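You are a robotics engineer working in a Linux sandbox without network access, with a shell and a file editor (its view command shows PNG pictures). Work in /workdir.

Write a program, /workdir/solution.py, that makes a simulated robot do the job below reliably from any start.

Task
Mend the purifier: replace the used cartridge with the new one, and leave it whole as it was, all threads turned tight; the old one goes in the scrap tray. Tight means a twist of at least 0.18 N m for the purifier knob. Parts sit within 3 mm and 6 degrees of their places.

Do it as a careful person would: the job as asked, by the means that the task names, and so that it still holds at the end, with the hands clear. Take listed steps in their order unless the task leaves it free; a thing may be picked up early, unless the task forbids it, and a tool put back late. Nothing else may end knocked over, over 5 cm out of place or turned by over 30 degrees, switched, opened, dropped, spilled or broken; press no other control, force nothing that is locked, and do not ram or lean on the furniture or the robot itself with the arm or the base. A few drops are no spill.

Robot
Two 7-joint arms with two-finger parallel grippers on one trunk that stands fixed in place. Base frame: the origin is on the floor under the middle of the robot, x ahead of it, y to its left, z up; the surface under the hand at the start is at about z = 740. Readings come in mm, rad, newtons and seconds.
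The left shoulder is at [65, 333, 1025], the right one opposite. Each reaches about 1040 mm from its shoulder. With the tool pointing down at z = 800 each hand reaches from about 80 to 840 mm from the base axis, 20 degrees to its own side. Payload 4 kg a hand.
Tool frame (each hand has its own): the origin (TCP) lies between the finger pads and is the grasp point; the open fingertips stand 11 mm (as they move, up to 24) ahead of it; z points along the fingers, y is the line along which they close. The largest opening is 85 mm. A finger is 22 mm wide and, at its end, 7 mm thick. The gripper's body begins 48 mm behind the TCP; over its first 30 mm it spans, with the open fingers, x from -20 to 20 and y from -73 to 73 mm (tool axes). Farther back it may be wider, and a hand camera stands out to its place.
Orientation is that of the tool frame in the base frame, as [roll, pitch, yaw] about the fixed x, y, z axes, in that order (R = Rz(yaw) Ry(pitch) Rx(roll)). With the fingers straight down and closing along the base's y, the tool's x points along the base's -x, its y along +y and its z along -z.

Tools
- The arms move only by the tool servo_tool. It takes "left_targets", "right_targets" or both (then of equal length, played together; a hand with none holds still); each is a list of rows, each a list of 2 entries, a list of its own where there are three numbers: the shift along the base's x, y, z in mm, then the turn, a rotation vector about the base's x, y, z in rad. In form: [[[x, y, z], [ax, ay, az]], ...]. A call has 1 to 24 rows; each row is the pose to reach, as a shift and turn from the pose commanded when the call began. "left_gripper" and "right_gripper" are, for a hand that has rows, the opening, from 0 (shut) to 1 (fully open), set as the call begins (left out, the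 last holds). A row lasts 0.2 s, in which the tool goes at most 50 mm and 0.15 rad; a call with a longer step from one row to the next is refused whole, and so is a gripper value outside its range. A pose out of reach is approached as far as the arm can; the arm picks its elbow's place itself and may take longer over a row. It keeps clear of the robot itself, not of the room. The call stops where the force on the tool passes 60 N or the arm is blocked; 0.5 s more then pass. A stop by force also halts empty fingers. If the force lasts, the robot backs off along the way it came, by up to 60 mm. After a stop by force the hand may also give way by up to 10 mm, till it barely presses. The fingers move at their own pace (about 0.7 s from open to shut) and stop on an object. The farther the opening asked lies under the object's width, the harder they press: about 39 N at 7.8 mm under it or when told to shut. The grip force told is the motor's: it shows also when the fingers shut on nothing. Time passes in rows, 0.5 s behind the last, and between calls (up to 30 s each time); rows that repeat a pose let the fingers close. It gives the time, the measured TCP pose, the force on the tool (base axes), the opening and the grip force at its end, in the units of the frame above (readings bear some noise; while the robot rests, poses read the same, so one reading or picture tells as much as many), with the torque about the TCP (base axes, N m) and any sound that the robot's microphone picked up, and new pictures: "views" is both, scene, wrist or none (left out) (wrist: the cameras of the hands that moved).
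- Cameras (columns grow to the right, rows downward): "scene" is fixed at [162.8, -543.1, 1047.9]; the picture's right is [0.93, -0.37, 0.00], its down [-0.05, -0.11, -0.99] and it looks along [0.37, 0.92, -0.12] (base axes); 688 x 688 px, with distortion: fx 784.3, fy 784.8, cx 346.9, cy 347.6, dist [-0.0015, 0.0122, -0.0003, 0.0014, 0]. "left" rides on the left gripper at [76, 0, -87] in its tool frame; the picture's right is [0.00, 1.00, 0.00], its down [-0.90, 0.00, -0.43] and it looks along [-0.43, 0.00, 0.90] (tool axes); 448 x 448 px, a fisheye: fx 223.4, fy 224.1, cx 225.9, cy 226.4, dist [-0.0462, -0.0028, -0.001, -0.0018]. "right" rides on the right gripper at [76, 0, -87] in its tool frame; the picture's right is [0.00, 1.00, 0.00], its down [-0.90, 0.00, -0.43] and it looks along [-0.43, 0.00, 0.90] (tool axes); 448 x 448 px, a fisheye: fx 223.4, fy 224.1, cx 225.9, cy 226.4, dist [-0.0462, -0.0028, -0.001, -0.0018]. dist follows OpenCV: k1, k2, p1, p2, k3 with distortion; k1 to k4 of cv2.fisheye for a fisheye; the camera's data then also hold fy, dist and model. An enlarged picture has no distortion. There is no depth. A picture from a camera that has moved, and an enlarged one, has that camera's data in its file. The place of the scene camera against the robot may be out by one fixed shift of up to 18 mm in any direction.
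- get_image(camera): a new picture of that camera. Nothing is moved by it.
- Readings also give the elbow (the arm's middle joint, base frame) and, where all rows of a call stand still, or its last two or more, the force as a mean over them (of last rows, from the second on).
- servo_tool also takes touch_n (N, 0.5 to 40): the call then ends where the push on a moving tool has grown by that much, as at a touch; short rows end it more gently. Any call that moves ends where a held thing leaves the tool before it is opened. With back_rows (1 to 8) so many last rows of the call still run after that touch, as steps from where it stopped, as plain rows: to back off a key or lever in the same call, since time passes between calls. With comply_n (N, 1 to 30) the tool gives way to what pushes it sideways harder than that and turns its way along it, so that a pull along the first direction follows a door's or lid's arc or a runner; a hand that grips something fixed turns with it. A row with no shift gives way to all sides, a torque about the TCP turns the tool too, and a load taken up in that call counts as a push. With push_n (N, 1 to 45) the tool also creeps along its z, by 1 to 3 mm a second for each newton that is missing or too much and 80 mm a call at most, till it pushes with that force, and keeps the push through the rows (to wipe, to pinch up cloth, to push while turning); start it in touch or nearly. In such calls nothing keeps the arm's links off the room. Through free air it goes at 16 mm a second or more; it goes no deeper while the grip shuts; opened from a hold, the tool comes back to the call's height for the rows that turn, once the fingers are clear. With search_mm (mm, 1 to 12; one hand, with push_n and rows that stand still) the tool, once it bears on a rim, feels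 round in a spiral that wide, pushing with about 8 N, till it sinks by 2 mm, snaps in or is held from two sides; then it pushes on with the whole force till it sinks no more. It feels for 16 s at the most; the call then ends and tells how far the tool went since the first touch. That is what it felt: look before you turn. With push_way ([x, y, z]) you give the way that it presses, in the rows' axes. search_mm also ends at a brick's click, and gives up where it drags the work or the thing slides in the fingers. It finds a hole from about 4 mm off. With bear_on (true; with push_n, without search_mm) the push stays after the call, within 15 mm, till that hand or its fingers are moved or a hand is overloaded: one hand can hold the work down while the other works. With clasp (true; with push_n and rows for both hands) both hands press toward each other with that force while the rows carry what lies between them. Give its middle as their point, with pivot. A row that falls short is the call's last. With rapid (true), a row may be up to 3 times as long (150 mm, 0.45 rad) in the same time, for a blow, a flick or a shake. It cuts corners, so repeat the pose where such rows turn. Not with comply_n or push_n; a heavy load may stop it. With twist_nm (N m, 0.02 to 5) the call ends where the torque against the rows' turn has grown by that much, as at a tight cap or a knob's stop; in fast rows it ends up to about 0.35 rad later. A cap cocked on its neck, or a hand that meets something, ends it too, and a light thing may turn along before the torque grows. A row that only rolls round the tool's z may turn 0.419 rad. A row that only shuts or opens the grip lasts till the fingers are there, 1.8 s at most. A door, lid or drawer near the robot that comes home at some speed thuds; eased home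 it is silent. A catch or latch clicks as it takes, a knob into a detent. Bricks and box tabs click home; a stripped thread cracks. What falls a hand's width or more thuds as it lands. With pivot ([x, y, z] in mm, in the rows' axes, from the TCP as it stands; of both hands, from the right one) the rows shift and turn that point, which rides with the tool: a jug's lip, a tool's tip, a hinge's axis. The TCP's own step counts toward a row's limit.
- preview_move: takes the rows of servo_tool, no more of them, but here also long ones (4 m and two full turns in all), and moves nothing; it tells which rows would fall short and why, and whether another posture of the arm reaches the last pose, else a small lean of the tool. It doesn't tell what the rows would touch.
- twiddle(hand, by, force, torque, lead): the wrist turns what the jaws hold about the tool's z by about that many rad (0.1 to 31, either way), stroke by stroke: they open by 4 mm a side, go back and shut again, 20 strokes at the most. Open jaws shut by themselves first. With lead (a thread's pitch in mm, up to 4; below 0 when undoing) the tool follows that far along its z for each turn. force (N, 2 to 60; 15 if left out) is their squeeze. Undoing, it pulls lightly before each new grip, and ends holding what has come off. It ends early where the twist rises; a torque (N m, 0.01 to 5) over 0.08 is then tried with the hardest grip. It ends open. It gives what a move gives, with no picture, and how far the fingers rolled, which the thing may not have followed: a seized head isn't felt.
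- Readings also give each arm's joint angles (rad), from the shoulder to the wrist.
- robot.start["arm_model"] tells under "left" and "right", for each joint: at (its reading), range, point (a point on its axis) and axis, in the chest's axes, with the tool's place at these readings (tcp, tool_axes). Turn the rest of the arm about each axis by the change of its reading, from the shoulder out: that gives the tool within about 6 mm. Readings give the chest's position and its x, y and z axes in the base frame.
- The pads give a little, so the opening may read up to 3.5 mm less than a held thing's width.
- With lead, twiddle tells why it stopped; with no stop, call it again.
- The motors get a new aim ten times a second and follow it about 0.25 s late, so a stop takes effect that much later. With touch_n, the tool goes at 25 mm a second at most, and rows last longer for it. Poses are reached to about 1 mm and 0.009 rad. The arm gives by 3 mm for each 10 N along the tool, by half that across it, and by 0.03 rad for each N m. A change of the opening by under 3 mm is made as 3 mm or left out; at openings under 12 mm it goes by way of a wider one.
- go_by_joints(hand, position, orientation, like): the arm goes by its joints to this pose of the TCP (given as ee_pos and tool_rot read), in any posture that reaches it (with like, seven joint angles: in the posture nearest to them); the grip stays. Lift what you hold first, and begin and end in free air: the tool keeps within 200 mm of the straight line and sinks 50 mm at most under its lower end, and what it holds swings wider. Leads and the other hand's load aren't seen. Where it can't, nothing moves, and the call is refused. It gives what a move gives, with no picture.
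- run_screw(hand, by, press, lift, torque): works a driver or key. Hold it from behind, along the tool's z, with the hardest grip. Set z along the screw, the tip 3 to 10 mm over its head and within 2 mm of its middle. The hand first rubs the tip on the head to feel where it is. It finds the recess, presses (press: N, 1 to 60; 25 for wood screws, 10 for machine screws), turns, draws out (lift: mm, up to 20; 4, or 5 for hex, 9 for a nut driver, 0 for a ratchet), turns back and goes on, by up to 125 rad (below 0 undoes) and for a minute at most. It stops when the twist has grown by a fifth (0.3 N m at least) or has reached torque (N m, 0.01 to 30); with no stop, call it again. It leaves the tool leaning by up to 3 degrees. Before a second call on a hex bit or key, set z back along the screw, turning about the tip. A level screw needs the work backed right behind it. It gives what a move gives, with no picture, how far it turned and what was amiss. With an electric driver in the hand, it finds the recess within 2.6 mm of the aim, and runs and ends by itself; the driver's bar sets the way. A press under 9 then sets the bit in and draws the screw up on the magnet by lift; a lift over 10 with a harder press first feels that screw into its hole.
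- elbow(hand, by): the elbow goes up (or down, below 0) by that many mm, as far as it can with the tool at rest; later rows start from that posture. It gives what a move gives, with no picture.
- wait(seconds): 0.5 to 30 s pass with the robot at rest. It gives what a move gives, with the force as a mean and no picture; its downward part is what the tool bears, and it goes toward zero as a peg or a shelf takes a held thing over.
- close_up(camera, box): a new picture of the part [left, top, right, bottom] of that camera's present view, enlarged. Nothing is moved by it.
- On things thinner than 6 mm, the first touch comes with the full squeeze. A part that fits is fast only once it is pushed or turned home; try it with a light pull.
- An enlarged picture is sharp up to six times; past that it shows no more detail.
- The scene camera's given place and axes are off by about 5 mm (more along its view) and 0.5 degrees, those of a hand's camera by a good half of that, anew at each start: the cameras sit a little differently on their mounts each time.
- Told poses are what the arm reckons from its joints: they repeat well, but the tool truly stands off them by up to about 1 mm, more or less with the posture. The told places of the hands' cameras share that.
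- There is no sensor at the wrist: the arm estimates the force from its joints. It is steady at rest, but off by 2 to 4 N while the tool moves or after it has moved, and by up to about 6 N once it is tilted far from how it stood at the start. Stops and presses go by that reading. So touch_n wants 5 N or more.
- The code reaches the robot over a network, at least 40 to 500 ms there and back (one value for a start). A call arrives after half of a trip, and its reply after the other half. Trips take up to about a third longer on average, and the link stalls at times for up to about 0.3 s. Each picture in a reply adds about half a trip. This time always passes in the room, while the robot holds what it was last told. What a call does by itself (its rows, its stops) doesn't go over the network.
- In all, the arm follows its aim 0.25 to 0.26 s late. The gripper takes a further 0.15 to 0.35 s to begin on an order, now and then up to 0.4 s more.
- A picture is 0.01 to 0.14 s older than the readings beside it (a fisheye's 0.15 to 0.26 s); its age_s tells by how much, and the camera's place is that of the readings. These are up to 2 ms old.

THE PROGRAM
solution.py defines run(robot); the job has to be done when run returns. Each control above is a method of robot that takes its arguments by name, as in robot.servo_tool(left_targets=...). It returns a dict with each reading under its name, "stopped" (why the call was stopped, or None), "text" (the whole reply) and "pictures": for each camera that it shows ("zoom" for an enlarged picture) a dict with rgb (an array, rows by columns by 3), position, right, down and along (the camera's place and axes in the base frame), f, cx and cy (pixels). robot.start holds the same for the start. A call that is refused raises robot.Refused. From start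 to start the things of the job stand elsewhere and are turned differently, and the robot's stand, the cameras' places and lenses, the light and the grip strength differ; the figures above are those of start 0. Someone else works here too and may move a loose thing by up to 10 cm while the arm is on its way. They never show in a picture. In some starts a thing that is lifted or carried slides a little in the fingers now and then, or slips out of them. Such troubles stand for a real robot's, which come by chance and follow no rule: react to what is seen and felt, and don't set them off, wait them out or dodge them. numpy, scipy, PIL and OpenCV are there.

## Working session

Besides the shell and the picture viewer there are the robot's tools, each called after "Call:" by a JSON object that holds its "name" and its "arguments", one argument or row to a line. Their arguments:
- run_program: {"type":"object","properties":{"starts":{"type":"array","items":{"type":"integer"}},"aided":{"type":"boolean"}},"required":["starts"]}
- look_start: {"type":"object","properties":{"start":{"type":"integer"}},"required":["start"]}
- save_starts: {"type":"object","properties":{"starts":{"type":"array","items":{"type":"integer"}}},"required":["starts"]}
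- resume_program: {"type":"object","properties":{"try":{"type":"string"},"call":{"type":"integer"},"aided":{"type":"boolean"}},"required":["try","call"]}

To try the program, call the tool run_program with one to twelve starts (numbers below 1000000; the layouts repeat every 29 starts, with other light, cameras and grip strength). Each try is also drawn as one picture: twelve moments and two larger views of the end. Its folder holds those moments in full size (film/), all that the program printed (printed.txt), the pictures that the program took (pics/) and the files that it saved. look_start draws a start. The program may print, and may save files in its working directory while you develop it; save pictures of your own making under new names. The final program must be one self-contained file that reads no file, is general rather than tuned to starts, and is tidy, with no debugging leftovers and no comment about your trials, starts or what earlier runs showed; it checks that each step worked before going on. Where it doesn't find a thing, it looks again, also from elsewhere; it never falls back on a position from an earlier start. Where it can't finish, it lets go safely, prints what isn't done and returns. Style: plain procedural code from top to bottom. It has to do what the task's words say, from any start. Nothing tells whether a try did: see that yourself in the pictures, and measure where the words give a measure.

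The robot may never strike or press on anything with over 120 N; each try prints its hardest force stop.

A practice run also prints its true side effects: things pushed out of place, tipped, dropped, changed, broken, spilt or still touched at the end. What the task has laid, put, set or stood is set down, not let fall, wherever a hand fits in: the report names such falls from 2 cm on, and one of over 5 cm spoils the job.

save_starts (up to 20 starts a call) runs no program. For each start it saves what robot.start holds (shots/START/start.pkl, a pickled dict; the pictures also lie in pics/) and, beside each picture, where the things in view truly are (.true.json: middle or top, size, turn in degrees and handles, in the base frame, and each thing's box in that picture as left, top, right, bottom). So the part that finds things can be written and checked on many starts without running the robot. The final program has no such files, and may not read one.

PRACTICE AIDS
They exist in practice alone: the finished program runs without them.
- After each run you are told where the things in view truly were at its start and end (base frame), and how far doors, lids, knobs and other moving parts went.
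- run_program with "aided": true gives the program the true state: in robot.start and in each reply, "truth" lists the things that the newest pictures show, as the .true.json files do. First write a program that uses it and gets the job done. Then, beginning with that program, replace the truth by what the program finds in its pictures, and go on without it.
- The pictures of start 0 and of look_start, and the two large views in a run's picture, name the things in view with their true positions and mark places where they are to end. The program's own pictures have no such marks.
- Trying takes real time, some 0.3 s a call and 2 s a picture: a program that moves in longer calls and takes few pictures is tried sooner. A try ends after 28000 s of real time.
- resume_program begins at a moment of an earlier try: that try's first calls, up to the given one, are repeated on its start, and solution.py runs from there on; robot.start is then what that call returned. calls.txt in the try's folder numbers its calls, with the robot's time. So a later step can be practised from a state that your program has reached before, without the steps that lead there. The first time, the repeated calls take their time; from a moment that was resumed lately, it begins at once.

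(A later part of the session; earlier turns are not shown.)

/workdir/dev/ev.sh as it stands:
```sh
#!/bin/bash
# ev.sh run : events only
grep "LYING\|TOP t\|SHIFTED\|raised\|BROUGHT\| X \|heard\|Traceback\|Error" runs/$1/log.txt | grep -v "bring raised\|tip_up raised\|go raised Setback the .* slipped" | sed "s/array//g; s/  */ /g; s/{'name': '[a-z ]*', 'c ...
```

```bash
cd /workdir; sed -n 1,400p dev/p2.py
```

```text
# ---------------------------------------------------------------- moving the hand

def tool_frame(job):
    """The TCP's position and the tool's axes, as last read."""
    axes = Rotation.from_euler("xyz", job.reading["left_tool_rot"]).as_matrix()
    return np.array(job.reading["left_ee_pos"], float), axes


def bearing(point):
    """The way from the shoulder to the point: at this heading the wrist has room to both sides."""
    return np.arctan2(point[1] - SHOULDER[1], point[0] - SHOULDER[0])


def nearest_turn(angle, near):
    """The angle, give or take whole turns, that lies nearest to near."""
    return near + (angle - near + np.pi) % (2 * np.pi) - np.pi


def hand_pose(job):
    """The hand's pose as last read; the wrist's roll tells which way round its heading is wound."""
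    position, axes = tool_frame(job)
    heading = nearest_turn(np.arctan2(axes[0, 1], -axes[1, 1]), bearing(position) - job.reading["left_joint angles"][6])
    return np.append(position, [heading, np.arcsin(axes[2, 0])])


def with_height(pose, z):
    return np.concatenate([pose[:2], [z], pose[3:]])


def mind_elbow(job):
    """Swing the elbow back up if it has drifted toward the wall."""
    (position, axes), elbow = tool_frame(job), job.reading["left_elbow"]
    if elbow[1] > job.wall - 2 * ELBOW_ROOM and bearing(elbow) > bearing(position - HAND_LENGTH * axes[:, 2]) + 0.1:
        job.reading = job.robot.elbow(hand="left", by=30)


def move(job, pose, step=40.0, **options):
    """Go straight toward the pose, by step mm a row. Returns why the hand stopped, or None."""
    for _ in range(4):
        mind_elbow(job)
        start, (position, axes) = hand_pose(job), tool_frame(job)
        change = pose - start
        count = int(max(np.linalg.norm(change[:3]) / step, np.linalg.norm(change[3:]) / 0.11)) + 1
        path = start + np.outer(np.arange(1, count + 1)[:23] / count, change)
        rows = [[(p[:3] - position).tolist(), Rotation.from_matrix(tool_axes(*p[3:]) @ axes.T).as_rotvec().tolist()]
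                for p in path]
        job.reading = job.robot.servo_tool(left_targets=rows + rows[-1:], **options)
        if job.reading["stopped"] or count <= 23:
            break
    if job.held and not holds(job, job.held):
        raise Setback(f"the {job.held} slipped out of the fingers")
    return job.reading["stopped"]


def go(job, pose, **options):
    """Go to the pose through free air."""
    for _ in range(2):
        stopped = move(job, pose, **options)
        miss = hand_pose(job) - pose
        if stopped or abs(job.reading["left_force"][2]) > 15:
            raise Setback(f"the hand met something on its way ({stopped})")
        if np.linalg.norm(miss[:3]) < 3 and np.linalg.norm(miss[3:]) < 0.04:
            return
    raise Setback("the hand didn't reach its pose")


def feel_down(job, pose, step=5.0, force=7.0):
    """Go toward the pose till the hand meets something. Returns the height that is left."""
    for _ in range(4):
        before = hand_pose(job)[2]
        stopped = move(job, pose, step, touch_n=force)
        if not stopped or "blocked" in stopped or before - hand_pose(job)[2] < 1.0:
            break
    return hand_pose(job)[2] - pose[2]


def set_fingers(job, width):
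    job.reading = job.robot.servo_tool(left_targets=[[[0, 0, 0], [0, 0, 0]]], left_gripper=min(width / 85, 1.0))


def holds(job, name):
    return (abs(job.reading["left_gripper_width"] - 2 * PARTS[name].radius + 1) < 3.5
            and job.reading["left_gripper_force"] > 10)


def travel_height(name):
    """The TCP's height on the way, with that part in the hand or with none."""
    return TRAVEL + max(28.0, PARTS[name].height + PARTS[name].grip if name else 0.0)


def rise(job):
    pose = hand_pose(job)
    if pose[2] < travel_height(job.held) - 3:
        go(job, with_height(pose, travel_height(job.held)), step=20.0)


# ---------------------------------------------------------------- choosing poses and spots

def place_of(job, name):
    return at_height(job.places[FOOT], TABLE + PARTS[name].seat) if name in job.built else job.places[name]


def cells_of_things(job, margin, but=None):
    return np.any([cells_near([place], PARTS[name].radius + margin)
                   for name, place in job.places.items() if name != but], 0)


def reliefs(job, spared=()):
    """How high things may stand within each of the MARGINS, but for those at the spared places.

    What is neither bare table nor a known thing is taken to be a low box or, where it is wide, a steep slope.
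    """
    unknown = ~job.free & ~cells_of_things(job, 15)
    heights = np.where(unknown, np.maximum(45, 25 + 1.4 * CELL * ndimage.distance_transform_edt(unknown)), 0.0)
    heights[GRID[..., 0] < job.front] = 0.0
    heights[GRID[..., 1] > job.wall] = 500.0
    things = [(spout_line(job.places[FOOT], job.spout), 8.0, TABLE + SPOUT[:, 2].max() + 4),
              ([job.places[FOOT]], PARTS[HOUSING].radius, ROD_TOP)]
    things += [([place], PARTS[name].radius, place[2]) for name, place in job.places.items()]
    for points, radius, top in things:
        cells = cells_near(points, radius)
        heights[cells] = np.maximum(heights[cells], top - TABLE)
    for place in spared:
        heights[cells_near([place], PARTS[HOUSING].radius + 4)] = 0.0
    return np.stack([(ndimage.maximum_filter if margin > 0 else ndimage.minimum_filter)
                     (heights, 2 * int(abs(margin) / CELL) + 1) for margin in MARGINS])


def hand_outline(name):
    """Points all through the hand that is open round the part, or else shut; the fingers' ends first."""
    inner = PARTS[name].radius + 10 if name else 0.0
    boxes = [[(-11, 11), (inner, inner + 12), (-10, 21)]] + [[(-16, 16), (inner, inner + 28), (-45, -12)]] + HAND
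    halves = [lattice(*(np.linspace(low, high, int((high - low) / 15) + 2) for low, high in box)) for box in boxes]
    points = [np.concatenate([half, half * [1, -1, 1]]) for half in halves]
    return points[0], np.concatenate(points[1:])


def view_pose(job, point, heading, lean):
    """The pose that puts the camera straight over the point; upright with a load, which would hide it."""
    stance = [heading, 0.0 if job.held else lean]
    return np.append(at_height(point - tool_axes(*stance) @ CAMERA, travel_height(job.held)), stance)


def within_reach(job, pose):
    """Whether the arm can bend so as to bring the hand into the pose, with its elbow off the wall."""
    along = tool_axes(*pose[3:])[:, 2]
    wrist = pose[:3] - HAND_LENGTH * along - SHOULDER
    span = np.linalg.norm(wrist)
    if not ARM_SPAN[0] < span < ARM_SPAN[1]:
        return False
    out = (span ** 2 + UPPER_ARM ** 2 - FOREARM ** 2) / (2 * span)     # the elbow, along and off that line
    off = np.sqrt(UPPER_ARM ** 2 - out ** 2)
    swing = 0.15 + 0.2 * (bearing(pose) - pose[3]) + max(-along[1], 0)     # it follows the hand's roll and lean
    return (SHOULDER[1] + wrist[1] * out / span + off * np.sin(swing) < job.wall - ELBOW_ROOM
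            and np.arccos(wrist @ along / span) - np.arctan2(off, span - out) < WRIST_BEND)


def straightened(job, pose):
    """The pose at the height of travel, with as little of its lean as the arm's reach allows."""
    over = with_height(pose, travel_height(job.held))
    return next((other for other in (over * [1, 1, 1, 1, share] for share in (0, 0.4, 0.7))
                 if within_reach(job, other)), over)


def cell_index(points):
    cells = ((points[:, :2] - GRID[0, 0]) / CELL).round().astype(int)
    return tuple(np.clip(cells, 0, np.array(GRID.shape[:2]) - 1).T)


def clearance(heights, outline, pose):
    """The gap between the hand and the nearest thing; below 0 where they would meet."""
    tips, body = (pose[:3] + points @ tool_axes(*pose[3:]).T for points in outline)
    tips[:, 2] = np.maximum(tips[:, 2], TABLE + 20)      # they may come near the bare table
    points = np.concatenate([tips, body])
    rows, columns = cell_index(points)
    return np.maximum(points[:, 2] - TABLE - heights[:, rows, columns], MARGINS[:, None] - 4).min()


def awkwardness(job, heights, outline, pose):
    """What speaks against coming down into the pose: near things, a turned wrist, a setback there.

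    It is infinite if the arm doesn't reach, or if there is no room even at the height of travel.
    """
    turn, over = abs(pose[3] - bearing(pose)), with_height(pose, travel_height(job.held))
    poses = [pose, over, straightened(job, pose)]
    if abs(pose[4]) < 0.5:
        poses.append(view_pose(job, pose[:3], *pose[3:]))
    highest = with_height(pose, travel_height(HOUSING if pose[2] > TABLE + 60 else KNOB))
    if turn > 2.5 or not all(within_reach(job, other) for other in poses + [highest]):
        return np.inf
    gaps = [clearance(heights, outline, other) for other in poses]
    if min(gaps[1:]) < 0:
        return np.inf
    setbacks = sum(np.linalg.norm((pose - other) * [1, 1, 0, 100, 100]) < 60 for other in job.setbacks)
    return CRAMPED * np.exp(-min(gaps) / 7) + turn + 5 * setbacks


def cheapest(options, complaint):
    """The rest of the option (cost, ...) that costs least."""
    best = min(options, key=lambda option: option[0], default=[np.inf])
    if np.isinf(best[0]):
        raise Setback(complaint)
    return best[1:]


def choose_stance(job, top, name, leans=(0.0, 0.15, 0.3, 0.45)):
    """Heading and lean for handling the part with its top there."""
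    heights, outline, point = reliefs(job, [top]), hand_outline(name), top + PARTS[name].grip * UP
    options = [(awkwardness(job, heights, outline, np.append(point, [heading, lean])) + 20 * abs(lean), heading, lean)
               for heading, lean in lattice(bearing(top) + np.arange(-1.6, 1.9, 0.1), leans)]
    return cheapest(options, f"the {name} is out of reach")


def parking_pose(job, name, grips, half_length=0.0):
    """A pose for setting the part on a free spot, with the first of the grips; all of them have room there.

    A grip is (how far the TCP is ahead of the part's middle, its height, the lean). A part that is
    to lie reaches half_length both ways along the heading.
    """
    taken = cells_near(spout_line(job.places[FOOT], job.spout), 25.0) | cells_of_things(job, 5)
    room = CELL * ndimage.distance_transform_edt(job.free & ~taken)
    usable = (room > PARTS[name].radius + 12) & (np.linalg.norm(GRID - SHOULDER[:2], axis=-1) < 650)
    drawback = (0.3 * np.maximum(75 - room, 0) + 0.012 * np.linalg.norm(GRID - job.places[FOOT][:2], axis=-1)
                + 0.2 * np.maximum(GRID[..., 1] - job.wall + 115, 0))
    heights, outline, options = reliefs(job), hand_outline(name), [(np.inf, None)]
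    while usable.any() and drawback[usable].min() + 2 < min(cost for cost, _ in options):
        best = np.argmin(drawback[usable])
        spot = at_height(GRID[usable][best], 0)
        for heading in bearing(spot) + np.arange(-2.4, 2.5, 0.2):
            if room[cell_index(spot + np.outer([-half_length, half_length], way(heading)))].min() > PARTS[name].radius:
                poses = [np.append(spot + ahead * way(heading) + z * UP, [heading, lean]) for ahead, z, lean in grips]
                cost = drawback[usable][best] + sum(awkwardness(job, heights, outline, pose) for pose in poses)
                options.append((cost, poses[0]))
        usable &= ~cells_near([spot], 15)
    return cheapest(options, f"the table has no free spot for the {name}")[0]


# ---------------------------------------------------------------- finding things

def take_picture(job):
    """A picture from the hand, and the outlines of the hand and its load in it."""
    picture = remounted(job.robot.get_image(camera="left")["pictures"]["left"], job.mount)
    outlines = [lattice([-20, 14], np.linspace(-75, 75, 7), [-80, -30, 24])]
    if job.held:
        part = PARTS[job.held]
        outlines.append(np.concatenate([(part.radius + 4) * circle(12) + (part.grip + depth) * UP
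                                        for depth in (0, part.height + 4)]))
    position, axes = tool_frame(job)
    return picture, [position + outline @ axes.T for outline in outlines]


def with_masks(job, picture, outlines):
    return dict(picture, masks=colour_masks(picture, job.tint, outlines))


def enlarge(job, point, radius):
    """An enlarged picture of what lies within the radius of the point."""
    position, axes = tool_frame(job)
    local = (point - position) @ axes
    half = np.clip(job.lens["f"] * radius / np.linalg.norm(local - CAMERA), 38, 150)
    middle = np.clip(project(job.lens, local), half, len(job.lens["rgb"]) - half)
    box = [int(value) for value in np.append(middle - half, middle + half)]
    return remounted(job.robot.close_up(camera="left", box=box)["pictures"]["zoom"], job.mount)


def looks_of(job, name):
    """The colours by which a thing is known where it now stands."""
    z = job.places[name][2]
    looks = on_circles(LOOKS[name], z)
    if name == FOOT and job.built:
        looks += on_circles(LOOKS[job.built[-1]], TABLE + PARTS[job.built[-1]].seat)
    elif name not in (FOOT, TRAY):
        looks += on_circles([("ground", PARTS[name].radius + gap, 0.6) for gap in (7, 16)], z)
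    return looks


def look_down(job, point, stance):
    """A picture with the camera straight over the point."""
    go(job, view_pose(job, point, *stance))
    return [with_masks(job, *take_picture(job))]


def survey(job, sought):
    """Look over the table from four places, others each time: map it and note where the things stand.

    The sought things may be anywhere, the others are near their last places.
    """
    rise(job)
    go(job, with_height(straightened(job, hand_pose(job)), hand_pose(job)[2]))
    shots = []
    shift = np.array([[0, 0, 0, 0, 0], [-45, -50, 0, 0, 0], [-45, 45, 0, 0.4, 0]])[job.surveys % 3]
    job.surveys += 1
    for x, y in ((460, 300), (620, 300), (620, 130), (460, 130)):
        go(job, shift + [x, y, 1060.0, 0.0, 0.0])
        shots.append(take_picture(job))
    job.tint = table_tint([picture for picture, _ in shots])
    pictures = [with_masks(job, *shot) for shot in shots]
    if np.isinf(job.wall):
        job.front, job.wall = table_edges(pictures)
    table = (GRID[..., 0] >= job.front) & (GRID[..., 1] <= job.wall)
    job.free = map_of(pictures, "table") & table
    job.ground = (job.ground | job.free) & table
    job.lost = []
    for name, place in job.places.items():
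        for reach in (130, 1500) if name in sought else (130,):
            xy, score = best_match(pictures, looks_of(job, name), job.ground & cells_near([place], reach))
            if score > (0.55 if name == FOOT else 0.75):    # the foot's sheen takes on the table's colour
                job.places[name] = at_height(xy, place[2])
                break
        else:
            job.lost.append(name)
    job.spout = spout_angle(pictures, job.places[FOOT])
    return pictures


def locate(job, name, stance):
    """Measure where a thing stands, with the camera straight over it."""
    base = FOOT if name in job.built else name
    looks = looks_of(job, base)
    for _ in range(3):
        expected = job.places[base]
        pictures = look_down(job, expected, stance)
        xy, score = best_match(pictures, looks, cells_near([expected], 40))
        if score < 0.6:
            break
        job.places[base] = at_height(xy, expected[2])
        if np.linalg.norm(xy - expected[:2]) > 15:
            continue
        if name == TRAY:
            return job.places[TRAY]
        guess = place_of(job, name)
        picture = enlarge(job, guess, PARTS[name].radius + 18)
        top, share = fit_standing(picture, name, guess)
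        if share > 0.55 and abs(top[2] - guess[2]) < 15 and match(pictures, looks, top[None]) > 0.55:
            top = on_level(picture, top, guess[2])
            job.places[base] = at_height(top, expected[2])
            return top
    raise Setback(f"the {name} doesn't show where it was")


def calibrate(job):
    """Find how the camera truly sits on the hand, from views of the knob from several sides."""
    ahead = bearing(job.places[FOOT])
    knob = locate(job, KNOB, [ahead, 0.0])
    views, low = [], travel_height(None)
    for turn, back, z in ((0.0, 1, low), (0.0, 1, low + 60), (-1.3, 0, low), (0.0, 0, low),
                          (0.9, 0, low), (1.8, 0, low), (1.8, 0, low + 60)):
        offset = back * tool_axes(ahead + turn, 0.0) @ CAMERA
        go(job, np.append(at_height(knob - offset, z), [ahead + turn, 0.0]))
        picture = enlarge(job, knob - 12 * UP, 42.0)
        top, share = fit_standing(picture, KNOB, knob)
        if share > 0.6:
            views.append((picture, top - 10 * UP))
    if len(views) < 6:
        raise Setback("the knob doesn't show clearly")
    mount, _, miss = solve_mount(views, knob[2] - 10)
    if miss > 1.0:
        raise Setback("the views of the knob don't agree")
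    job.mount = job.mount + mount


def see_between_fingers(job, name, lean):
    """Where the part's top is in the tool frame, and the lean at which the part stands upright."""
    position, axes = tool_frame(job)
    expected = tool_axes(0, lean).T @ (-PARTS[name].grip * UP)
    top = position + axes @ expected
    picture = enlarge(job, top + axes[:, 2] * 8, PARTS[name].radius + 20)
    shifts = 0.8 * lattice(range(-10, 11), range(-5, 6), range(-15, 16, 2))
    found, share = fit_rims(picture, name, top, axes, shifts, lean + 0.05 * np.arange(-2, 3), held=True)
    if share < 0.45:
        raise Setback(f"the {name} doesn't show between the fingers")
    return expected + found[:3], found[3]


# ---------------------------------------------------------------- the steps

def reach_round(job, name, stance):
    """Bring the open fingers down on both sides of the part."""
    part = PARTS[name]
    pose = np.append(locate(job, name, stance) + part.grip * UP, stance)
    go(job, with_height(pose, travel_height(None)), left_gripper=min((2 * part.radius + 22) / 85, 1.0))
    if feel_down(job, pose) > 3:
        raise Setback(f"the fingers met something over the {name}")
    job.hold, job.lean = see_between_fingers(job, name, stance[1])
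    offset = tool_axes(*stance) @ job.hold + part.grip * UP
    if np.linalg.norm(offset[:2]) > 4 or abs(offset[2]) > 14:
        raise Setback(f"the {name} isn't in the middle of the fingers")
    return pose


def note_held(job, name):
    job.held = name
    if name in job.built:
        job.built.remove(name)
    else:
        del job.places[name]
```

```bash
cd /workdir; sed -n 400,780p dev/p2.py
```

```text
def pick_up(job, name):
    reach_round(job, name, choose_stance(job, place_of(job, name), name))
    set_fingers(job, 0.0)
    if not holds(job, name):
        raise Setback(f"the fingers didn't shut on the {name}")
    note_held(job, name)
    rise(job)


def unscrew_knob(job):
    """Turn the knob off its thread and lift it."""
    pose = reach_round(job, KNOB, [bearing(job.places[FOOT]) - 1.2, 0.0])
    for turns in range(2, 14, 2):
        job.reading = job.robot.twiddle(hand="left", by=-4 * np.pi, force=20, lead=-PITCH)
        if holds(job, KNOB):
            note_held(job, KNOB)
            return rise(job)
        if job.reading["stopped"]:
            break
        go(job, np.append(pose[:3] + min(turns * PITCH, THREAD) * UP, [hand_pose(job)[3], 0.0]))
    raise Setback("the knob didn't come off")


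def seat_for(job, name, goal):
    """Where the held part's top is to end, looked at afresh, and the heading to bring it there."""
    part = PARTS[name]
    if goal is not None:
        top = at_height(job.places[goal], TABLE + (part.seat if goal == FOOT else part.height + TRAY_FLOOR))
        stance = choose_stance(job, top, name, [job.lean])
        return at_height(locate(job, goal, stance), top[2]), stance[0]
    pose = parking_pose(job, name, [(0.0, TABLE + part.height + part.grip, job.lean)])
    bare = on_circles([("table", radius, 0.9) for radius in np.arange(5, part.radius + 12, 8)], TABLE)
    if match(look_down(job, pose[:3], pose[3:]), bare, pose[None]) < 0.9:
        raise Setback(f"the spot for the {name} is taken")
    return at_height(pose, TABLE + part.height), pose[3]


def put_down(job, name, goal):
    """Lower the held part onto the rod (goal FOOT), into the tray or (goal None) onto the table."""
    part = PARTS[name]
    top, heading = seat_for(job, name, goal)
    on_thread = name == KNOB and goal == FOOT
    if on_thread:
        top = top + THREAD * UP

    def pose_at(z):
        return np.append(at_height(top, z) - tool_axes(heading, job.lean) @ job.hold, [heading, job.lean])

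    go(job, with_height(pose_at(top[2]), travel_height(name)))
    job.hold, job.lean = see_between_fingers(job, name, job.lean)
    go(job, with_height(pose_at(top[2]), travel_height(name)))
    if goal == FOOT:
        for _ in range(2):
            go(job, pose_at(ROD_TOP + 6 + part.height), step=10.0)
    if feel_down(job, pose_at(top[2] + 4)) > 3 and goal == FOOT:
        job.reading = job.robot.servo_tool(left_targets=[[[0, 0, 0], [0, 0, 0]]] * 3, push_n=8, search_mm=4,
                                           push_way=[0, 0, -1])
        top = at_height(tool_frame(job)[0] + tool_frame(job)[1] @ job.hold, top[2])
        feel_down(job, pose_at(top[2] + 4))
    miss = feel_down(job, pose_at(top[2] - 9), step=1.5) - 9
    if not -8 < miss < (3 if goal == FOOT else 7):
        raise Setback(f"the {name} didn't come to rest where it should ({miss:.0f} mm off)")
    job.held = None
    job.done.add((name, goal))
    if goal == FOOT:
        job.built.append(name)
    else:
        job.places[name] = top
    if not on_thread:
        set_fingers(job, 2 * part.radius + 20)
        rise(job)


def run_knob_down(job):
    """Turn the knob down its thread till it meets the housing."""
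    if not holds(job, KNOB) or abs(job.lean) > 0.04:
        set_fingers(job, 60.0)
        rise(job)
        reach_round(job, KNOB, [bearing(job.places[FOOT]), 0.0])
    seat = place_of(job, KNOB) + PARTS[KNOB].grip * UP
    for turns in range(2, 10, 2):
        job.reading = job.robot.twiddle(hand="left", by=4 * np.pi, force=20, torque=0.08, lead=PITCH)
        if job.reading["stopped"]:
            break
        go(job, np.append(seat + max(THREAD - turns * PITCH, 0) * UP, [hand_pose(job)[3], 0.0]))
    go(job, np.append(seat, [bearing(seat) + 0.4, 0.0]), left_gripper=60 / 85)
    if see_between_fingers(job, KNOB, 0.0)[0][2] < PARTS[KNOB].grip - THREAD / 2:
        job.done.remove((KNOB, FOOT))
        raise Setback("the knob stopped short of its seat")


def turn_a_little(job, **options):
    """Turn the hand clockwise by a small step. Returns the twist that it then feels."""
    rows = [[[0, 0, 0], [0, 0, -0.017 * i]] for i in (1, 2, 3)]
    job.reading = job.robot.servo_tool(left_targets=rows, **options)
    return job.reading["left_torque"][2]


def tighten_knob(job):
    """Turn the knob on by small steps till its twist is well over tight.

    The hand bears on it meanwhile, or the foot would spin on the table. The twist is felt only
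    roughly, so means are compared with those of the same steps with open fingers.
    """
    idle, twists = np.mean([turn_a_little(job) for _ in range(6)]), []
    set_fingers(job, 0.0)
    if not holds(job, KNOB):
        raise Setback("the fingers didn't shut on the knob")
    push = 0.33 * job.reading["left_gripper_force"]
    while len(twists) < 18 and (len(twists) < 9 or np.mean(twists[-4:]) < 2 * TIGHT):
        twists.append(turn_a_little(job, push_n=push) - idle)
    set_fingers(job, 60.0)
    rise(job)
    if np.mean(twists[-4:]) < TIGHT:
        raise Setback("the knob doesn't feel tight")


def look_at(job, name):
    return locate(job, name, choose_stance(job, place_of(job, name), name))


def in_tray(job, point):
    return np.linalg.norm((point - locate(job, TRAY, hand_pose(job)[3:]))[:2]) < IN_TRAY


def bring(job, name, goal):
    """Take the part to its goal, unless it was put there already, and see that it stands there."""
    if goal == TRAY and job.fell_in_tray:
        return
    if (name, goal) not in job.done:
        if name == KNOB and name in job.built:
            unscrew_knob(job)
        elif job.held != name:
            pick_up(job, name)
        put_down(job, name, goal)
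    if (name, goal) == (KNOB, FOOT):
        run_knob_down(job)
        tighten_knob(job)
    top = look_at(job, name)
    if goal == TRAY and not in_tray(job, top):
        job.done.remove((name, goal))
        raise Setback(f"the {name} isn't in the {TRAY}")


def get_ready(job):
    """Move the right hand aside, bring the left one over the table and find the things."""
    aside = np.array([380.0, -300.0, 1120.0])
    shift = aside - job.reading["right_ee_pos"]
    count = int(np.linalg.norm(shift) / 40) + 1
    job.reading = job.robot.servo_tool(right_targets=[[(shift * (i + 1) / count).tolist(), [0, 0, 0]]
                                                      for i in range(count)])
    if np.linalg.norm(aside - job.reading["right_ee_pos"]) > 30:
        raise Stuck("the right hand doesn't get out of the way")
    job.reading = job.robot.go_by_joints(hand="left", position=[460, 280, 1080], orientation=[np.pi, 0, 0],
                                         like=[0.15, 0.2, 0.0, 1.5, 0.0, 1.45, 0.15])
    survey(job, job.places)
    if job.lost:
        raise Setback(f"the {job.lost[0]} doesn't show")
    job.ground = job.free | cells_of_things(job, 15)


# ---------------------------------------------------------------- when a step goes wrong

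def release(job):
    """Lower what the hand holds till it bears on something, open the fingers and take them clear."""
    name = job.held
    if name and holds(job, name):
        feel_down(job, with_height(hand_pose(job), TABLE + 18), step=3.0)
    job.held = None
    set_fingers(job, 2 * PARTS[name].radius + 20 if name else 85.0)
    rise(job)


def stands(job, name, on_rod):
    """Whether the part stands upright on the rod, or else on the table where it was last seen."""
    if on_rod and name not in job.built:
        job.built.append(name)
    try:
        look_at(job, name)
    except Setback:
        if on_rod:
            job.built.remove(name)
            job.done.discard((name, FOOT))
        return False
    if on_rod:
        job.places.pop(name, None)
    return True


def see_lying(job, name, pictures):
    """The middle of a part that lies on its side, and the way in which its top points."""
    part = PARTS[name]
    cells = ndimage.binary_erosion(job.ground, iterations=2) & ~cells_of_things(job, 0.6 * part.radius, but=TRAY)
    for reach in (200, 1500):
        middle, _, score = find_lying(pictures, name, cells & cells_near([job.fell_from], reach))
        if score > 0.5:
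            job.free |= job.ground & cells_near([middle], part.height / 2 + part.radius)
            views = look_down(job, middle, choose_stance(job, at_height(middle, ROD_TOP), name))
            middle, angle, score = find_lying(views, name, cells_near([middle], 30))
        if score > 0.65 and cells[cell_index(middle[None])]:
            break
    else:
        raise Setback(f"the {name} doesn't show anywhere")
    ends = np.array([angle, angle + np.pi])
    if name in (HOUSING, KNOB):
        return middle, top_end(enlarge(job, middle, part.height / 2 + 24), name, middle, ends)
    return middle, ends[np.argmax([(middle - job.fell_from) @ way(end) for end in ends])]


def swing_to(job, pose):
    """Go over the pose at the height of travel, with the hand upright on the way."""
    for waypoint in (straightened(job, hand_pose(job)), straightened(job, pose), pose):
        go(job, with_height(waypoint, travel_height(job.held)))


def shift_part(job, name, start, end, side):
    """Take the part with the hand in the pose start and set it down with the hand in the pose end.

    side: 1 if the part's top, when it lies, points along the hand's heading, else -1.
    """
    set_fingers(job, 2 * PARTS[name].radius + 18)
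    swing_to(job, start)
    if feel_down(job, start) > 4:
        raise Setback(f"the fingers met something over the {name}")
    set_fingers(job, 0.0)
    if not holds(job, name):
        raise Setback(f"the fingers didn't shut on the {name}")
    job.held = name
    for pose in (end, start):
        try:
            rise(job)
            swing_to(job, pose)
            break
        except Setback:
            job.setbacks.append(pose)
    pose = hand_pose(job)
    job.fell_from = pose[:3] - 80 * side * way(pose[3])
    job.places[name] = at_height(pose, TABLE + PARTS[name].height)
    release(job)


def roll_aside(job, name, middle, angle):
    """Roll a lying part toward the side with more room, under the tips of the shut fingers."""
    room = ndimage.distance_transform_edt(job.free & ~cells_of_things(job, 0))
    toward = max(angle + np.pi * np.array([-0.5, 0.5]),
                 key=lambda side: room[cell_index(middle + np.outer([35, 50, 65], way(side)))].sum())
    point = middle - 6 * way(toward) + (PARTS[name].radius + 15) * UP
    heights, outline = reliefs(job), hand_outline(None)
    poses = [np.append(point, [nearest_turn(toward + turn, bearing(point)), 0.0]) for turn in np.arange(4) * np.pi / 2]
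    pose, = cheapest([(awkwardness(job, heights, outline, pose), pose) for pose in poses],
                     f"the {name} lies out of reach")
    set_fingers(job, 0.0)
    swing_to(job, pose)
    feel_down(job, with_height(pose, pose[2] + 15))
    feel_down(job, pose, step=1.5, force=5.0)
    move(job, hand_pose(job) + np.append(40 * way(toward), [0, 0]), step=4.0)
    rise(job)


def tip_over(job, name, middle, angle, haste):
    """Stand up a part that lies with its top toward the angle; lay one on its head (angle None) on its side.

    The hand takes it leaning one way and sets it down leaning the other. Where it has too little
    room for that (haste: how little will do), the part is only moved to a better place.
    """
    part = PARTS[name]
    if angle is None:       # low, high: the TCP over the table, before and after; ahead: its offset from the middle
        angles, low, high, ahead, tip = np.arange(0, 6.2, 0.3), part.height + 3, part.radius + 8, 8.0, 0.9 * TIP
    else:
        angles, low, high = [angle], part.radius + 8, max(part.height - 15, 26.0)
        ahead, tip = max(part.height / 2 - 15, 6.0), part.tip * TIP
    plain = lattice(np.linspace(-0.7, 0.7, 5) * (part.height / 2 - 5), [0.0, -0.25, 0.25, -0.5, 0.5])
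    heights, outline, options = reliefs(job), hand_outline(name), []
    for toward, side in lattice(angles, [1, -1]):
        leans = tip[::int(side)]
        heading = nearest_turn(toward + (side < 0) * np.pi, bearing(middle))
        for shift, lean in [(ahead, leans[0]), *plain]:
            pose = np.append(at_height(middle + shift * way(toward), TABLE + low), [heading, lean])
            cost = awkwardness(job, heights, outline, pose)
            if cost < 2 * CRAMPED:
                cost = 2 * cost - haste if lean == leans[0] else cost + 5 * abs(lean) + 0.02 * abs(shift)
                options.append((cost, pose, shift, side, leans))
    if angle is not None and not options:
        return roll_aside(job, name, middle, angle)
    start, shift, side, leans = cheapest(options, f"the {name} lies out of reach")
    if start[4] == leans[0]:
        end = parking_pose(job, name, [(0.0, TABLE + high, leans[1])])
    else:
        grips = [(side * shift, TABLE + low, start[4]), (side * ahead, TABLE + low, leans[0])]
        end = parking_pose(job, name, grips, part.height / 2)
    shift_part(job, name, start, end, side)


def recover(job, name=None):
    """Get the hand clear, look over the table again, and see that the part is held or stands upright."""
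    if job.held and not holds(job, job.held):
        job.fell_from = tool_frame(job)[0]
        job.held = None
    if not job.held:
        set_fingers(job, 85.0)
    for haste in (15, 30, 45, 60, 75):
        if name and not job.held and name not in job.built:
            job.places.setdefault(name, at_height(job.fell_from, TABLE + PARTS[name].height))
        pictures = survey(job, [name or FOOT])
        if not name or job.held:
            return
        if name in job.places and name not in job.lost and stands(job, name, False):
            middle, angle = job.places[name], None
            if name != KNOB or not shows_hole(enlarge(job, middle, 30), middle):
                return
            job.free |= job.ground & cells_near([job.places.pop(name)], 35)
        else:
            job.places.pop(name, None)
            if stands(job, name, True):
                return
            middle, angle = see_lying(job, name, pictures)
            if name == USED and in_tray(job, middle):
                job.fell_in_tray = True
                return
        tip_over(job, name, middle, angle, haste)
    raise Setback(f"the {name} won't stand up")


def persist(job, step, *arguments):
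    """Do the step; after a setback, recover and try it again."""
    for attempt in range(6):
        try:
            if attempt:
                recover(job, *arguments[:1])
            return step(job, *arguments)
        except (Setback, job.robot.Refused) as setback:
            reason = str(setback)
            job.setbacks.append(hand_pose(job))
            print("Setback:", reason)
    raise Stuck(reason)


def let_go(job):
    """Stand what the hand holds on the table, or else on what lies under it, and take the hand clear."""
    with suppress(Setback, Stuck, job.robot.Refused):
        if job.held:
            rise(job)
            put_down(job, job.held, None)
    with suppress(Setback, job.robot.Refused):
        release(job)


# ---------------------------------------------------------------- the job

def new_job(robot):
    """What the program knows: at first only what the things are and how the purifier is built."""
    job = SimpleNamespace(robot=robot, reading=robot.start, mount=np.zeros(6),
                          surveys=0, ground=True, wall=np.inf,
                          held=None, built=[USED, RING, HOUSING, KNOB], done=set(),
                          setbacks=[], fell_from=np.zeros(3), fell_in_tray=False)
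    job.places = {name: np.array([0.0, 0.0, TABLE + PARTS[name].height]) for name in (FOOT, NEW, TRAY)}
    position, axes = tool_frame(job)
    lens = robot.start["pictures"]["left"]
    job.lens = dict(lens, position=(lens["position"] - position) @ axes,
                    **{axis: lens[axis] @ axes for axis in ("right", "down", "along")})
    return job


def run(robot):
    job = new_job(robot)
    steps = [(KNOB, None), (HOUSING, None), (RING, None), (USED, TRAY),
             (NEW, FOOT), (RING, FOOT), (HOUSING, FOOT), (KNOB, FOOT), (USED, TRAY)]
    try:
        persist(job, get_ready)
        persist(job, calibrate)
        while steps:
            persist(job, bring, *steps[0])
            steps.pop(0)
        print("Done: the new cartridge is in, the knob is tight and the used cartridge is in the tray.")
    except Stuck as reason:
        let_go(job)
        left = dict.fromkeys(f"{name} to the {goal or 'table'}" for name, goal in steps)
        print(f"Stopped, as {reason}. Not done:", ", ".join(left))
```

```bash
cd /workdir; cat dev/hooks.py; for s in 101 103 104 108 112; do echo == $s; dev/ev.sh 044_start$s 200; done
```

```text
# ================= development hooks (not part of the final program)
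import pickle as _pk, time as _tm, traceback as _tb
np.set_printoptions(precision=2, suppress=True, linewidth=220)
_LOG, _REC, _ST = [], [], dict(n=0, truth={}, clock=0)
_TN = {KNOB: 'purifier knob', HOUSING: 'purifier housing', RING: 'seal ring', USED: 'used cartridge', NEW: 'new cartridge', FOOT: 'purifier foot', TRAY: 'scrap tray'}
def _log(*a):
    _LOG.append(f"{_ST['n']:3d} {_ST['clock']:6.1f} " + ' '.join(str(x) for x in a))
class _Robot:
    def __init__(s, r): s.r = r; s.start = r.start; s.Refused = r.Refused
    def __getattr__(s, k):
        def f(**kw):
            r = getattr(s.r, k)(**kw); _ST['n'] += 1
            T = {t['name']: t for t in r.get('truth', []) if 'centre' in t}
            if r.get('pictures'): _ST['truth'] = T
            if 'left_ee_pos' in r:
                _ST['clock'] = r['clock']; _ST['tcp'] = (r['left_ee_pos'], r['left_tool_rot'], r['left_gripper_width'])
                ex = [l[:150].split('; the commanded')[0].replace('the force on the tool changed by as much as was asked', 'TOUCH') for l in r['text'].split('\n') if l and not l.startswith(('clock', 'left_', 'right_', 'chest', 'left joints allow', 'right joints allow'))]
                o = {a: b for a, b in kw.items() if 'targets' not in a and a != 'hand'}
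                _log('   ', k[:5], len(kw.get('left_targets', [])), o or '', r['left_ee_pos'], r['left_tool_rot'], 'F', r['left_force'], 'Tz', r['left_torque'][2], 'w', r['left_gripper_width'], r['left_gripper_force'], 'j7', r['left_joint angles'][6], 'el', r['left_elbow'], ex or '')
            return r
        return f
def _true(name):
    t = _ST['truth'].get(_TN[name])
    return None if t is None else (np.array(list(t['centre'][:2]) + [t['foot_top_z'][1]], float), t['tilt'], t['yaw'])
def _wrap(fn, show):
    g = globals()[fn]
    def w(*a, **k):
        try: r = g(*a, **k)
        except Exception as e:
            _log(fn, 'raised', type(e).__name__, e); raise
        show(r, *a, **k); return r
    globals()[fn] = w
def _fit(r, picture, name, top, axes, shifts, tilts=(0.0,), held=False):
    t = _true(name); p = top + axes @ r[0][:3]
    _log('  fit', name, 'held' if held else '', r[0], 'share %.2f' % r[1], 'at', p, 'err', None if t is None else (p - t[0], t[1]))
    _REC.append(dict(n=_ST['n'], pic=picture, tcp=_ST.get('tcp'), name=name, top=top, axes=axes, tilts=tilts, held=held, res=r, true=t))
_wrap('fit_rims', _fit)
_wrap('best_match', lambda r, pics, looks, cells: len(looks[-1][1]) != 8 and _log('  match', len(pics), looks[0][0], looks[-1][0], cells.sum(), '->', r[0], '%.2f' % r[1]))
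_FISH = []
_wrap('take_picture', lambda r, job: _FISH.append(dict(n=_ST['n'], shot=r, held=job.held, built=list(job.built), places=dict(job.places), tint=getattr(job, 'tint', None), truth=dict(_ST['truth']), tcp=_ST['tcp'])))
_wrap('locate', lambda r, job, name, st: _log('LOCATE', name, r, 'true', _true(name)))
_wrap('solve_mount', lambda r, *a: _log('MOUNT', r[0][:3], r[0][3:] * 1000, r[1], 'miss %.2f' % r[2]))
_wrap('choose_stance', lambda r, job, top, name, *a: _log('STANCE', name, top, np.array(r)))
_wrap('see_between_fingers', lambda r, job, name, lean: _log('HOLD', name, r[0], '%.3f' % r[1]))
_wrap('survey', lambda r, job, *a: _log('SURVEY', job.places, 'front', job.front, 'wall', job.wall, 'spout %.0f' % np.degrees(job.spout), 'true', {n: _true(n) for n in job.places}))
_wrap('bring', lambda r, job, name, goal: _log('BROUGHT', name, goal, {n: _true(n) for n in (name, FOOT)}))
_wrap("go", lambda *a, **k: None)
def _tk(r, job):
    job.robot.get_image(camera='left'); k = _true(KNOB); f = _true(FOOT)
    if k and f: _log('TIGHT rel', (k[2] - f[2] + 180) % 360 - 180, k, f)
_wrap('tighten_knob', _tk)
_wrap('find_lying', lambda r, pics, name, cells: _log('LYING', name, r[0], '%.0f %.2f' % (np.degrees(r[1]), r[2]), _ST['truth'].get(_TN[name])))
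_wrap('see_lying', lambda r, job, name, pics: _log('TOP toward %.0f' % np.degrees(r[1])))
_wrap('parking_pose', lambda r, job, name, *a: _log('PARK', name, r))
_wrap('shift_part', lambda r, job, name, a, b, c: _log('SHIFTED', name, a, b))
_wrap('run_knob_down', lambda r, job: _tk(r, job))
_run = run
def run(robot):
    try: _run(_Robot(robot))
    except Exception: print(_tb.format_exc()[-900:]); _log(_tb.format_exc())
    open('log.txt', 'w').write('\n'.join(_LOG) + '\n'); _pk.dump(_REC, open('rec.pkl', 'wb')); _pk.dump(_FISH, open('fish.pkl', 'wb'))
_JOBS = {}
def _snap(r, job, *a, **k):
    _JOBS[_ST['n']] = _pk.dumps({k: v for k, v in vars(job).items() if k not in ('robot', 'reading', 'lens', 'free')})
_wrap('bring', _snap); _wrap('calibrate', _snap); _wrap('note_held', _snap)
_STEPS = [(KNOB, None), (HOUSING, None), (RING, None), (USED, TRAY), (NEW, FOOT), (RING, FOOT), (HOUSING, FOOT), (KNOB, FOOT), (USED, TRAY)]
def _restore(robot, state):
    robot.start = dict(robot.start, pictures=robot.get_image(camera='left')['pictures'])
    job = new_job(robot); job.reading = robot.wait(seconds=0.5); vars(job).update(state)
    return job
_run1 = run
def run(robot):
    _run1(robot); _pk.dump(_JOBS, open('jobs.pkl', 'wb'))
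== 101
 58 311.0 BROUGHT knob None {'knob': (([475., 317., 764.]), 0, -66.0)
 80 344.4 BROUGHT housing None {'housing': (([697., 272., 842.]), 0, -72.0)
102 378.2 BROUGHT seal ring None {'seal ring': (([469., 473., 756.]), 0, -86.0)
126 414.5 BROUGHT used cartridge scrap tray {'used cartridge': (([623., 433., 824.]), 0, -96.0)
132 425.6 see_between_fingers raised Setback the new cartridge doesn't show between the fingers
171 480.1 BROUGHT new cartridge foot {'new cartridge': (([550., 193., 842.]), 0, -129.0)
196 515.7 BROUGHT seal ring foot {'seal ring': (([550., 194., 858.]), 0, -126.0)
222 552.5 BROUGHT housing foot {'housing': (([550., 194., 864.]), 0, -100.0)
274 797.2 BROUGHT knob foot {'knob': (([550., 193., 888.]), 0, -97.0)
279 801.2 BROUGHT used cartridge scrap tray {'used cartridge': (([623., 433., 824.]), 0, -96.0)
== 103
 58 320.6 BROUGHT knob None {'knob': (([424., 104., 764.]), 0, -51.0)
 80 357.4 BROUGHT housing None {'housing': (([618., 205., 842.]), 0, -97.0)
102 394.0 BROUGHT seal ring None {'seal ring': (([430., 199., 756.]), 0, -122.0)
126 434.4 BROUGHT used cartridge scrap tray {'used cartridge': (([519., 348., 824.]), 0, -72.0)
150 474.2 BROUGHT new cartridge foot {'new cartridge': (([564., 72., 842.]), 0, -120.0)
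175 513.1 BROUGHT seal ring foot {'seal ring': (([564., 72., 858.]), 0, -107.0)
199 551.6 BROUGHT housing foot {'housing': (([564., 72., 864.]), 0, -106.0)
274 850.5 BROUGHT knob foot {'knob': (([564., 72., 888.]), 0, -24.0)
279 856.1 BROUGHT used cartridge scrap tray {'used cartridge': (([519., 348., 824.]), 0, -72.0)
== 104
 58 307.4 BROUGHT knob None {'knob': (([505., 251., 764.]), 0, -56.0)
 80 341.6 BROUGHT housing None {'housing': (([633., 170., 842.]), 0, -90.0)
102 373.0 BROUGHT seal ring None {'seal ring': (([424., 305., 756.]), 0, -113.0)
126 408.4 BROUGHT used cartridge scrap tray {'used cartridge': (([703., 383., 824.]), 0, -103.0)
142 427.4 locate raised Setback the foot doesn't show where it was
168 457.0 BROUGHT new cartridge foot {'new cartridge': (([503., 108., 842.]), 0, -118.0)
193 490.3 BROUGHT seal ring foot {'seal ring': (([504., 108., 858.]), 0, -135.0)
218 525.7 BROUGHT housing foot {'housing': (([503., 108., 864.]), 0, -141.0)
269 767.6 BROUGHT knob foot {'knob': (([503., 108., 888.]), 0, -62.0)
274 771.9 BROUGHT used cartridge scrap tray {'used cartridge': (([703., 383., 824.]), 0, -103.0)
== 108
 58 306.2 BROUGHT knob None {'knob': (([639., 109., 764.]), 0, -10.0)
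 80 338.2 BROUGHT housing None {'housing': (([495., 250., 842.]), 0, -91.0)
102 369.5 BROUGHT seal ring None {'seal ring': (([543., 133., 756.]), 0, -102.0)
148 429.5 BROUGHT used cartridge scrap tray {'used cartridge': (([572., 474., 824.]), 0, -94.0)
173 465.7 BROUGHT new cartridge foot {'new cartridge': (([638., 252., 842.]), 0, -116.0)
180 478.3 see_between_fingers raised Setback the seal ring doesn't show between the fingers
219 529.8 BROUGHT seal ring foot {'seal ring': (([638., 252., 858.]), 0, -42.0)
244 564.5 BROUGHT housing foot {'housing': (([638., 252., 864.]), 0, -53.0)
295 810.3 BROUGHT knob foot {'knob': (([638., 252., 888.]), 0, 19.0)
300 814.5 BROUGHT used cartridge scrap tray {'used cartridge': (([572., 474., 824.]), 0, -94.0)
== 112
 67 290.3 locate raised Setback the knob doesn't show where it was
 69 293.8 locate raised Setback the knob doesn't show where it was
 69 293.8 LYING knob [417.34 246.93 758.5 ] -45 0.87  [414.0, 248.0, 758.0], 'yaw': -136.0, 'tilt': 90
 71 296.7 LYING knob [415.09 248.01 758.5 ] -50 1.03  [414.0, 248.0, 758.0], 'yaw': -136.0, 'tilt': 90
 72 296.7 TOP toward 130
 80 321.4 servo 9 [413.6, 249.9, 925.4] [3.137, 0.005, 2.264] F [0.4, -0.7, -0.2] Tz -0.15 w 14.5 0.8 j7 -2.126 ['heard: thud', 'stopped in row 9 (left hand): the held thing left the tool']
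 82 324.1 SHIFTED knob [413.52 249.89 766.5 2.26 0. ] [518.45 349.09 766.5 0.04 0. ]
112 389.4 SHIFTED knob [407.75 175.54 767. 1.8 -0.63] [471. 253. 766.5 0.41 0.78]
130 405.6 locate raised Setback the knob doesn't show where it was
132 408.2 locate raised Setback the knob doesn't show where it was
132 408.2 LYING knob [477.41 261.58 758.5 ] 38 0.84  [479.0, 258.0, 758.0], 'yaw': -67.0, 'tilt': 90
134 411.3 LYING knob [479.19 259.04 758.5 ] 22 1.02  [479.0, 258.0, 758.0], 'yaw': -67.0, 'tilt': 90
135 411.3 TOP toward 22
152 454.9 SHIFTED knob [484.74 261.34 766.5 0.39 -0.45] [474. 232. 766. 0.16 0.57]
188 505.8 BROUGHT knob None {'knob': (([387., 214., 764.]), 0, 9.0)
210 541.1 BROUGHT housing None {'housing': (([594., 53., 842.]), 0, -140.0)
232 575.9 BROUGHT seal ring None {'seal ring': (([517., 353., 756.]), 0, -48.0)
256 613.3 BROUGHT used cartridge scrap tray {'used cartridge': (([349., 386., 824.]), 0, -87.0)
302 679.0 BROUGHT new cartridge foot {'new cartridge': (([442., 89., 842.]), 0, -92.0)
327 715.8 BROUGHT seal ring foot {'seal ring': (([443., 89., 858.]), 0, -65.0)
352 752.9 BROUGHT housing foot {'housing': (([442., 90., 864.]), 0, -99.0)
410 1009.1 BROUGHT knob foot {'knob': (([443., 89., 888.]), 0, -47.0)
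415 1014.0 BROUGHT used cartridge scrap tray {'used cartridge': (([349., 386., 824.]), 0, -87.0)
```

```bash
cd /workdir; echo "== 103"; grep -n "met something\|raised" runs/044_start103/log.txt | head; cat runs/044_start103/printed.txt; awk '$1>=199 && $1<=232' runs/044_start103/log.txt | sed 's/ el \[[^]]*\]//; s/array//g; s/  */ /g' | cut -c1-250
```

```text
== 103
271:206  566.2 bring raised Setback the fingers met something over the knob
272:206  566.2 bring raised Setback the fingers met something over the knob
Setback: the fingers met something over the knob
Done: the new cartridge is in, the knob is tight and the used cartridge is in the tray.
199 551.6 fit housing [ 0.55 -1.38 0.61 0. ] share 0.94 at [563.82 72.02 863.39] err (([-0.18, 0.02, -0.61]), 0)
199 551.6 LOCATE housing [563.82 72.02 864. ] true (([564., 72., 864.]), 0, -106.0)
199 551.6 BROUGHT housing foot {'housing': (([564., 72., 864.]), 0, -106.0), 'foot': (([577., 61., 875.]), 0, -101.0)}
199 551.6 STANCE knob [423.44 103.1 764. ] [-0.77 0. ]
200 554.4 servo 5 [368.8, 156.0, 925.3] [-3.14, 0.0, -0.773] F [-0.2, 0.9, -2.3] Tz -0.11 w 78.0 0.0 j7 0.183 
201 554.4 match 1 dark ground 561 -> [424.89 103.55] 1.05
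202 554.4 fit knob [-1.41 0.49 -1.3 0. ] share 1.00 at [423.48 103.06 765.3 ] err (([-0.52, -0.94, 1.3 ]), 0)
202 554.4 LOCATE knob [423.48 103.06 764. ] true (([424., 104., 764.]), 0, -51.0)
203 556.7 servo 3 {'left_gripper': 0.6941176470588235} [423.7, 102.3, 925.3] [-3.141, 0.004, -0.773] F [0.8, 0.3, -0.6] Tz 0.03 w 58.9 0.0 j7 0.117 
204 562.3 servo 24 {'touch_n': 7.0} [423.3, 103.2, 810.0] [3.138, -0.005, -0.771] F [1.0, 0.2, -1.0] Tz 0.09 w 58.9 0.1 j7 0.073 
205 564.9 servo 10 {'touch_n': 7.0} [423.8, 103.1, 777.0] [3.14, 0.003, -0.772] F [0.5, 1.1, -1.1] Tz -0.08 w 58.9 0.6 j7 0.058 ['stopped in row 9 (left hand): TOUCH']
206 566.2 servo 4 {'touch_n': 7.0} [424.1, 102.9, 776.6] [3.141, 0.003, -0.772] F [0.4, 0.1, -1.4] Tz 0.07 w 58.9 0.0 j7 0.056 ['stopped in row 2 (left hand): TOUCH']
206 566.2 bring raised Setback the fingers met something over the knob
206 566.2 bring raised Setback the fingers met something over the knob
207 567.7 servo 1 {'left_gripper': 1.0} [424.1, 102.9, 776.6] [3.141, 0.003, -0.772] F [0.4, 0.1, -1.3] Tz 0.06 w 84.8 0.1 j7 0.056 
208 570.2 servo 9 [423.7, 102.9, 925.9] [3.141, 0.0, -0.764] F [1.2, 1.1, -1.1] Tz -0.13 w 84.8 0.0 j7 0.11 
209 571.4 servo 2 [423.7, 102.9, 925.6] [3.141, 0.002, -0.764] F [1.3, 1.1, -1.1] Tz -0.14 w 84.8 0.0 j7 0.11 
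210 573.8 servo 8 [415.2, 250.6, 1059.4] [-3.14, 0.0, -0.007] F [1.9, -0.1, -1.6] Tz -0.16 w 84.8 0.0 j7 -0.213 
212 575.9 servo 5 [574.9, 249.8, 1059.8] [-3.139, 0.002, 0.0] F [1.4, 0.4, -0.8] Tz -0.06 w 84.8 0.0 j7 -0.147 
214 578.2 servo 6 [575.1, 79.5, 1060.2] [3.142, -0.002, 0.004] F [0.7, 0.2, -1.5] Tz -0.07 w 84.8 0.0 j7 -0.452 
216 580.5 servo 6 [415.0, 80.7, 1060.2] [3.142, -0.003, 0.004] F [1.1, -0.5, -1.7] Tz -0.04 w 84.8 0.1 j7 -0.625 
217 580.5 match 4 not table white 5898 -> [563.74 76.61] 1.03
217 580.5 match 4 red not red 5906 -> [518.47 347.64] 1.02
217 580.5 match 4 dark ground 4730 -> [385.82 76.41] 1.03
217 580.5 match 4 tan ground 5898 -> [519.78 345.87] 1.02
217 580.5 SURVEY {'foot': ([563.74, 76.61, 762. ]), 'scrap tray': ([518.47, 347.64, 770. ]), 'knob': ([385.82, 76.41, 764. ]), 'used cartridge': ([519.78, 345.87, 824. ])} front 351.0 wall 490.0 spout 348 true {'foot': (([577., 61., 875.]), 0, -101.0
217 580.5 STANCE knob [385.82 76.41 764. ] [0.93 0. ]
218 584.2 servo 10 [339.8, 15.3, 924.1] [3.142, 0.004, 0.92] F [1.4, 0.0, -2.0] Tz -0.04 w 84.8 0.1 j7 -1.717 
219 584.2 match 1 dark ground 559 -> [380.25 72.33] 1.04
220 584.2 fit knob [-0.78 1.92 -1.78 0. ] share 1.00 at [379.47 70.41 765.78] err (([ 0.47, -0.59, 1.78]), 0)
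220 584.2 LOCATE knob [379.43 70.37 764. ] true (([379., 71., 764.]), 0, -52.0)
221 584.2 STANCE knob [379.43 70.37 764. ] [-1.1 0. ]
222 590.5 servo 20 [344.8, 138.2, 925.6] [-3.142, -0.003, -1.094] F [1.4, -0.5, -0.8] Tz -0.14 w 84.8 0.0 j7 0.398 
223 590.5 match 1 dark ground 558 -> [380.94 71.09] 1.05
224 590.5 fit knob [-1.63 0.79 -1.55 0. ] share 0.99 at [379.31 70.3 765.55] err (([ 0.31, -0.7 , 1.55]), 0)
224 590.5 LOCATE knob [379.31 70.3 764. ] true (([379., 71., 764.]), 0, -52.0)
225 592.7 servo 3 {'left_gripper': 0.6941176470588235} [379.4, 70.4, 925.4] [-3.142, -0.002, -1.094] F [0.1, 0.0, -0.1] Tz -0.07 w 58.9 0.1 j7 0.271 
226 598.4 servo 24 {'touch_n': 7.0} [379.4, 69.6, 810.3] [-3.141, -0.002, -1.093] F [1.4, 0.4, -0.5] Tz -0.1 w 58.9 0.0 j7 0.188 
227 601.1 servo 10 {'touch_n': 7.0} [379.3, 70.5, 765.6] [3.141, 0.006, -1.1] F [0.6, 0.8, 0.0] Tz 0.08 w 58.9 0.2 j7 0.164 
228 601.1 fit knob held [ 0.35 -0.11 -0.29 -0.01] share 0.98 at [379.56 70.24 764.39] err (([ 0.56, -0.76, 0.39]), 0)
228 601.1 HOLD knob [ 0.35 -0.11 1.21] -0.007
229 603.7 servo 1 {'left_gripper': 0.0} [379.5, 70.5, 765.9] [3.141, 0.004, -1.1] F [0.7, 0.9, 0.0] Tz 0.08 w 36.0 30.1 j7 0.164 
230 606.3 servo 9 [379.5, 70.3, 925.1] [3.141, 0.004, -1.1] F [1.8, 0.2, -1.9] Tz -0.06 w 36.0 30.1 j7 0.271 
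230 606.3 STANCE knob [563.74 76.61 888. ] [-0.27 -0.01]
231 608.9 servo 9 [490.8, 98.3, 924.6] [-3.141, 0.0, -0.274] F [-0.3, 1.3, -1.0] Tz -0.17 w 36.0 29.8 j7 -0.26 
232 608.9 match 1 not table white 560 -> [563.03 71.86] 1.05
```

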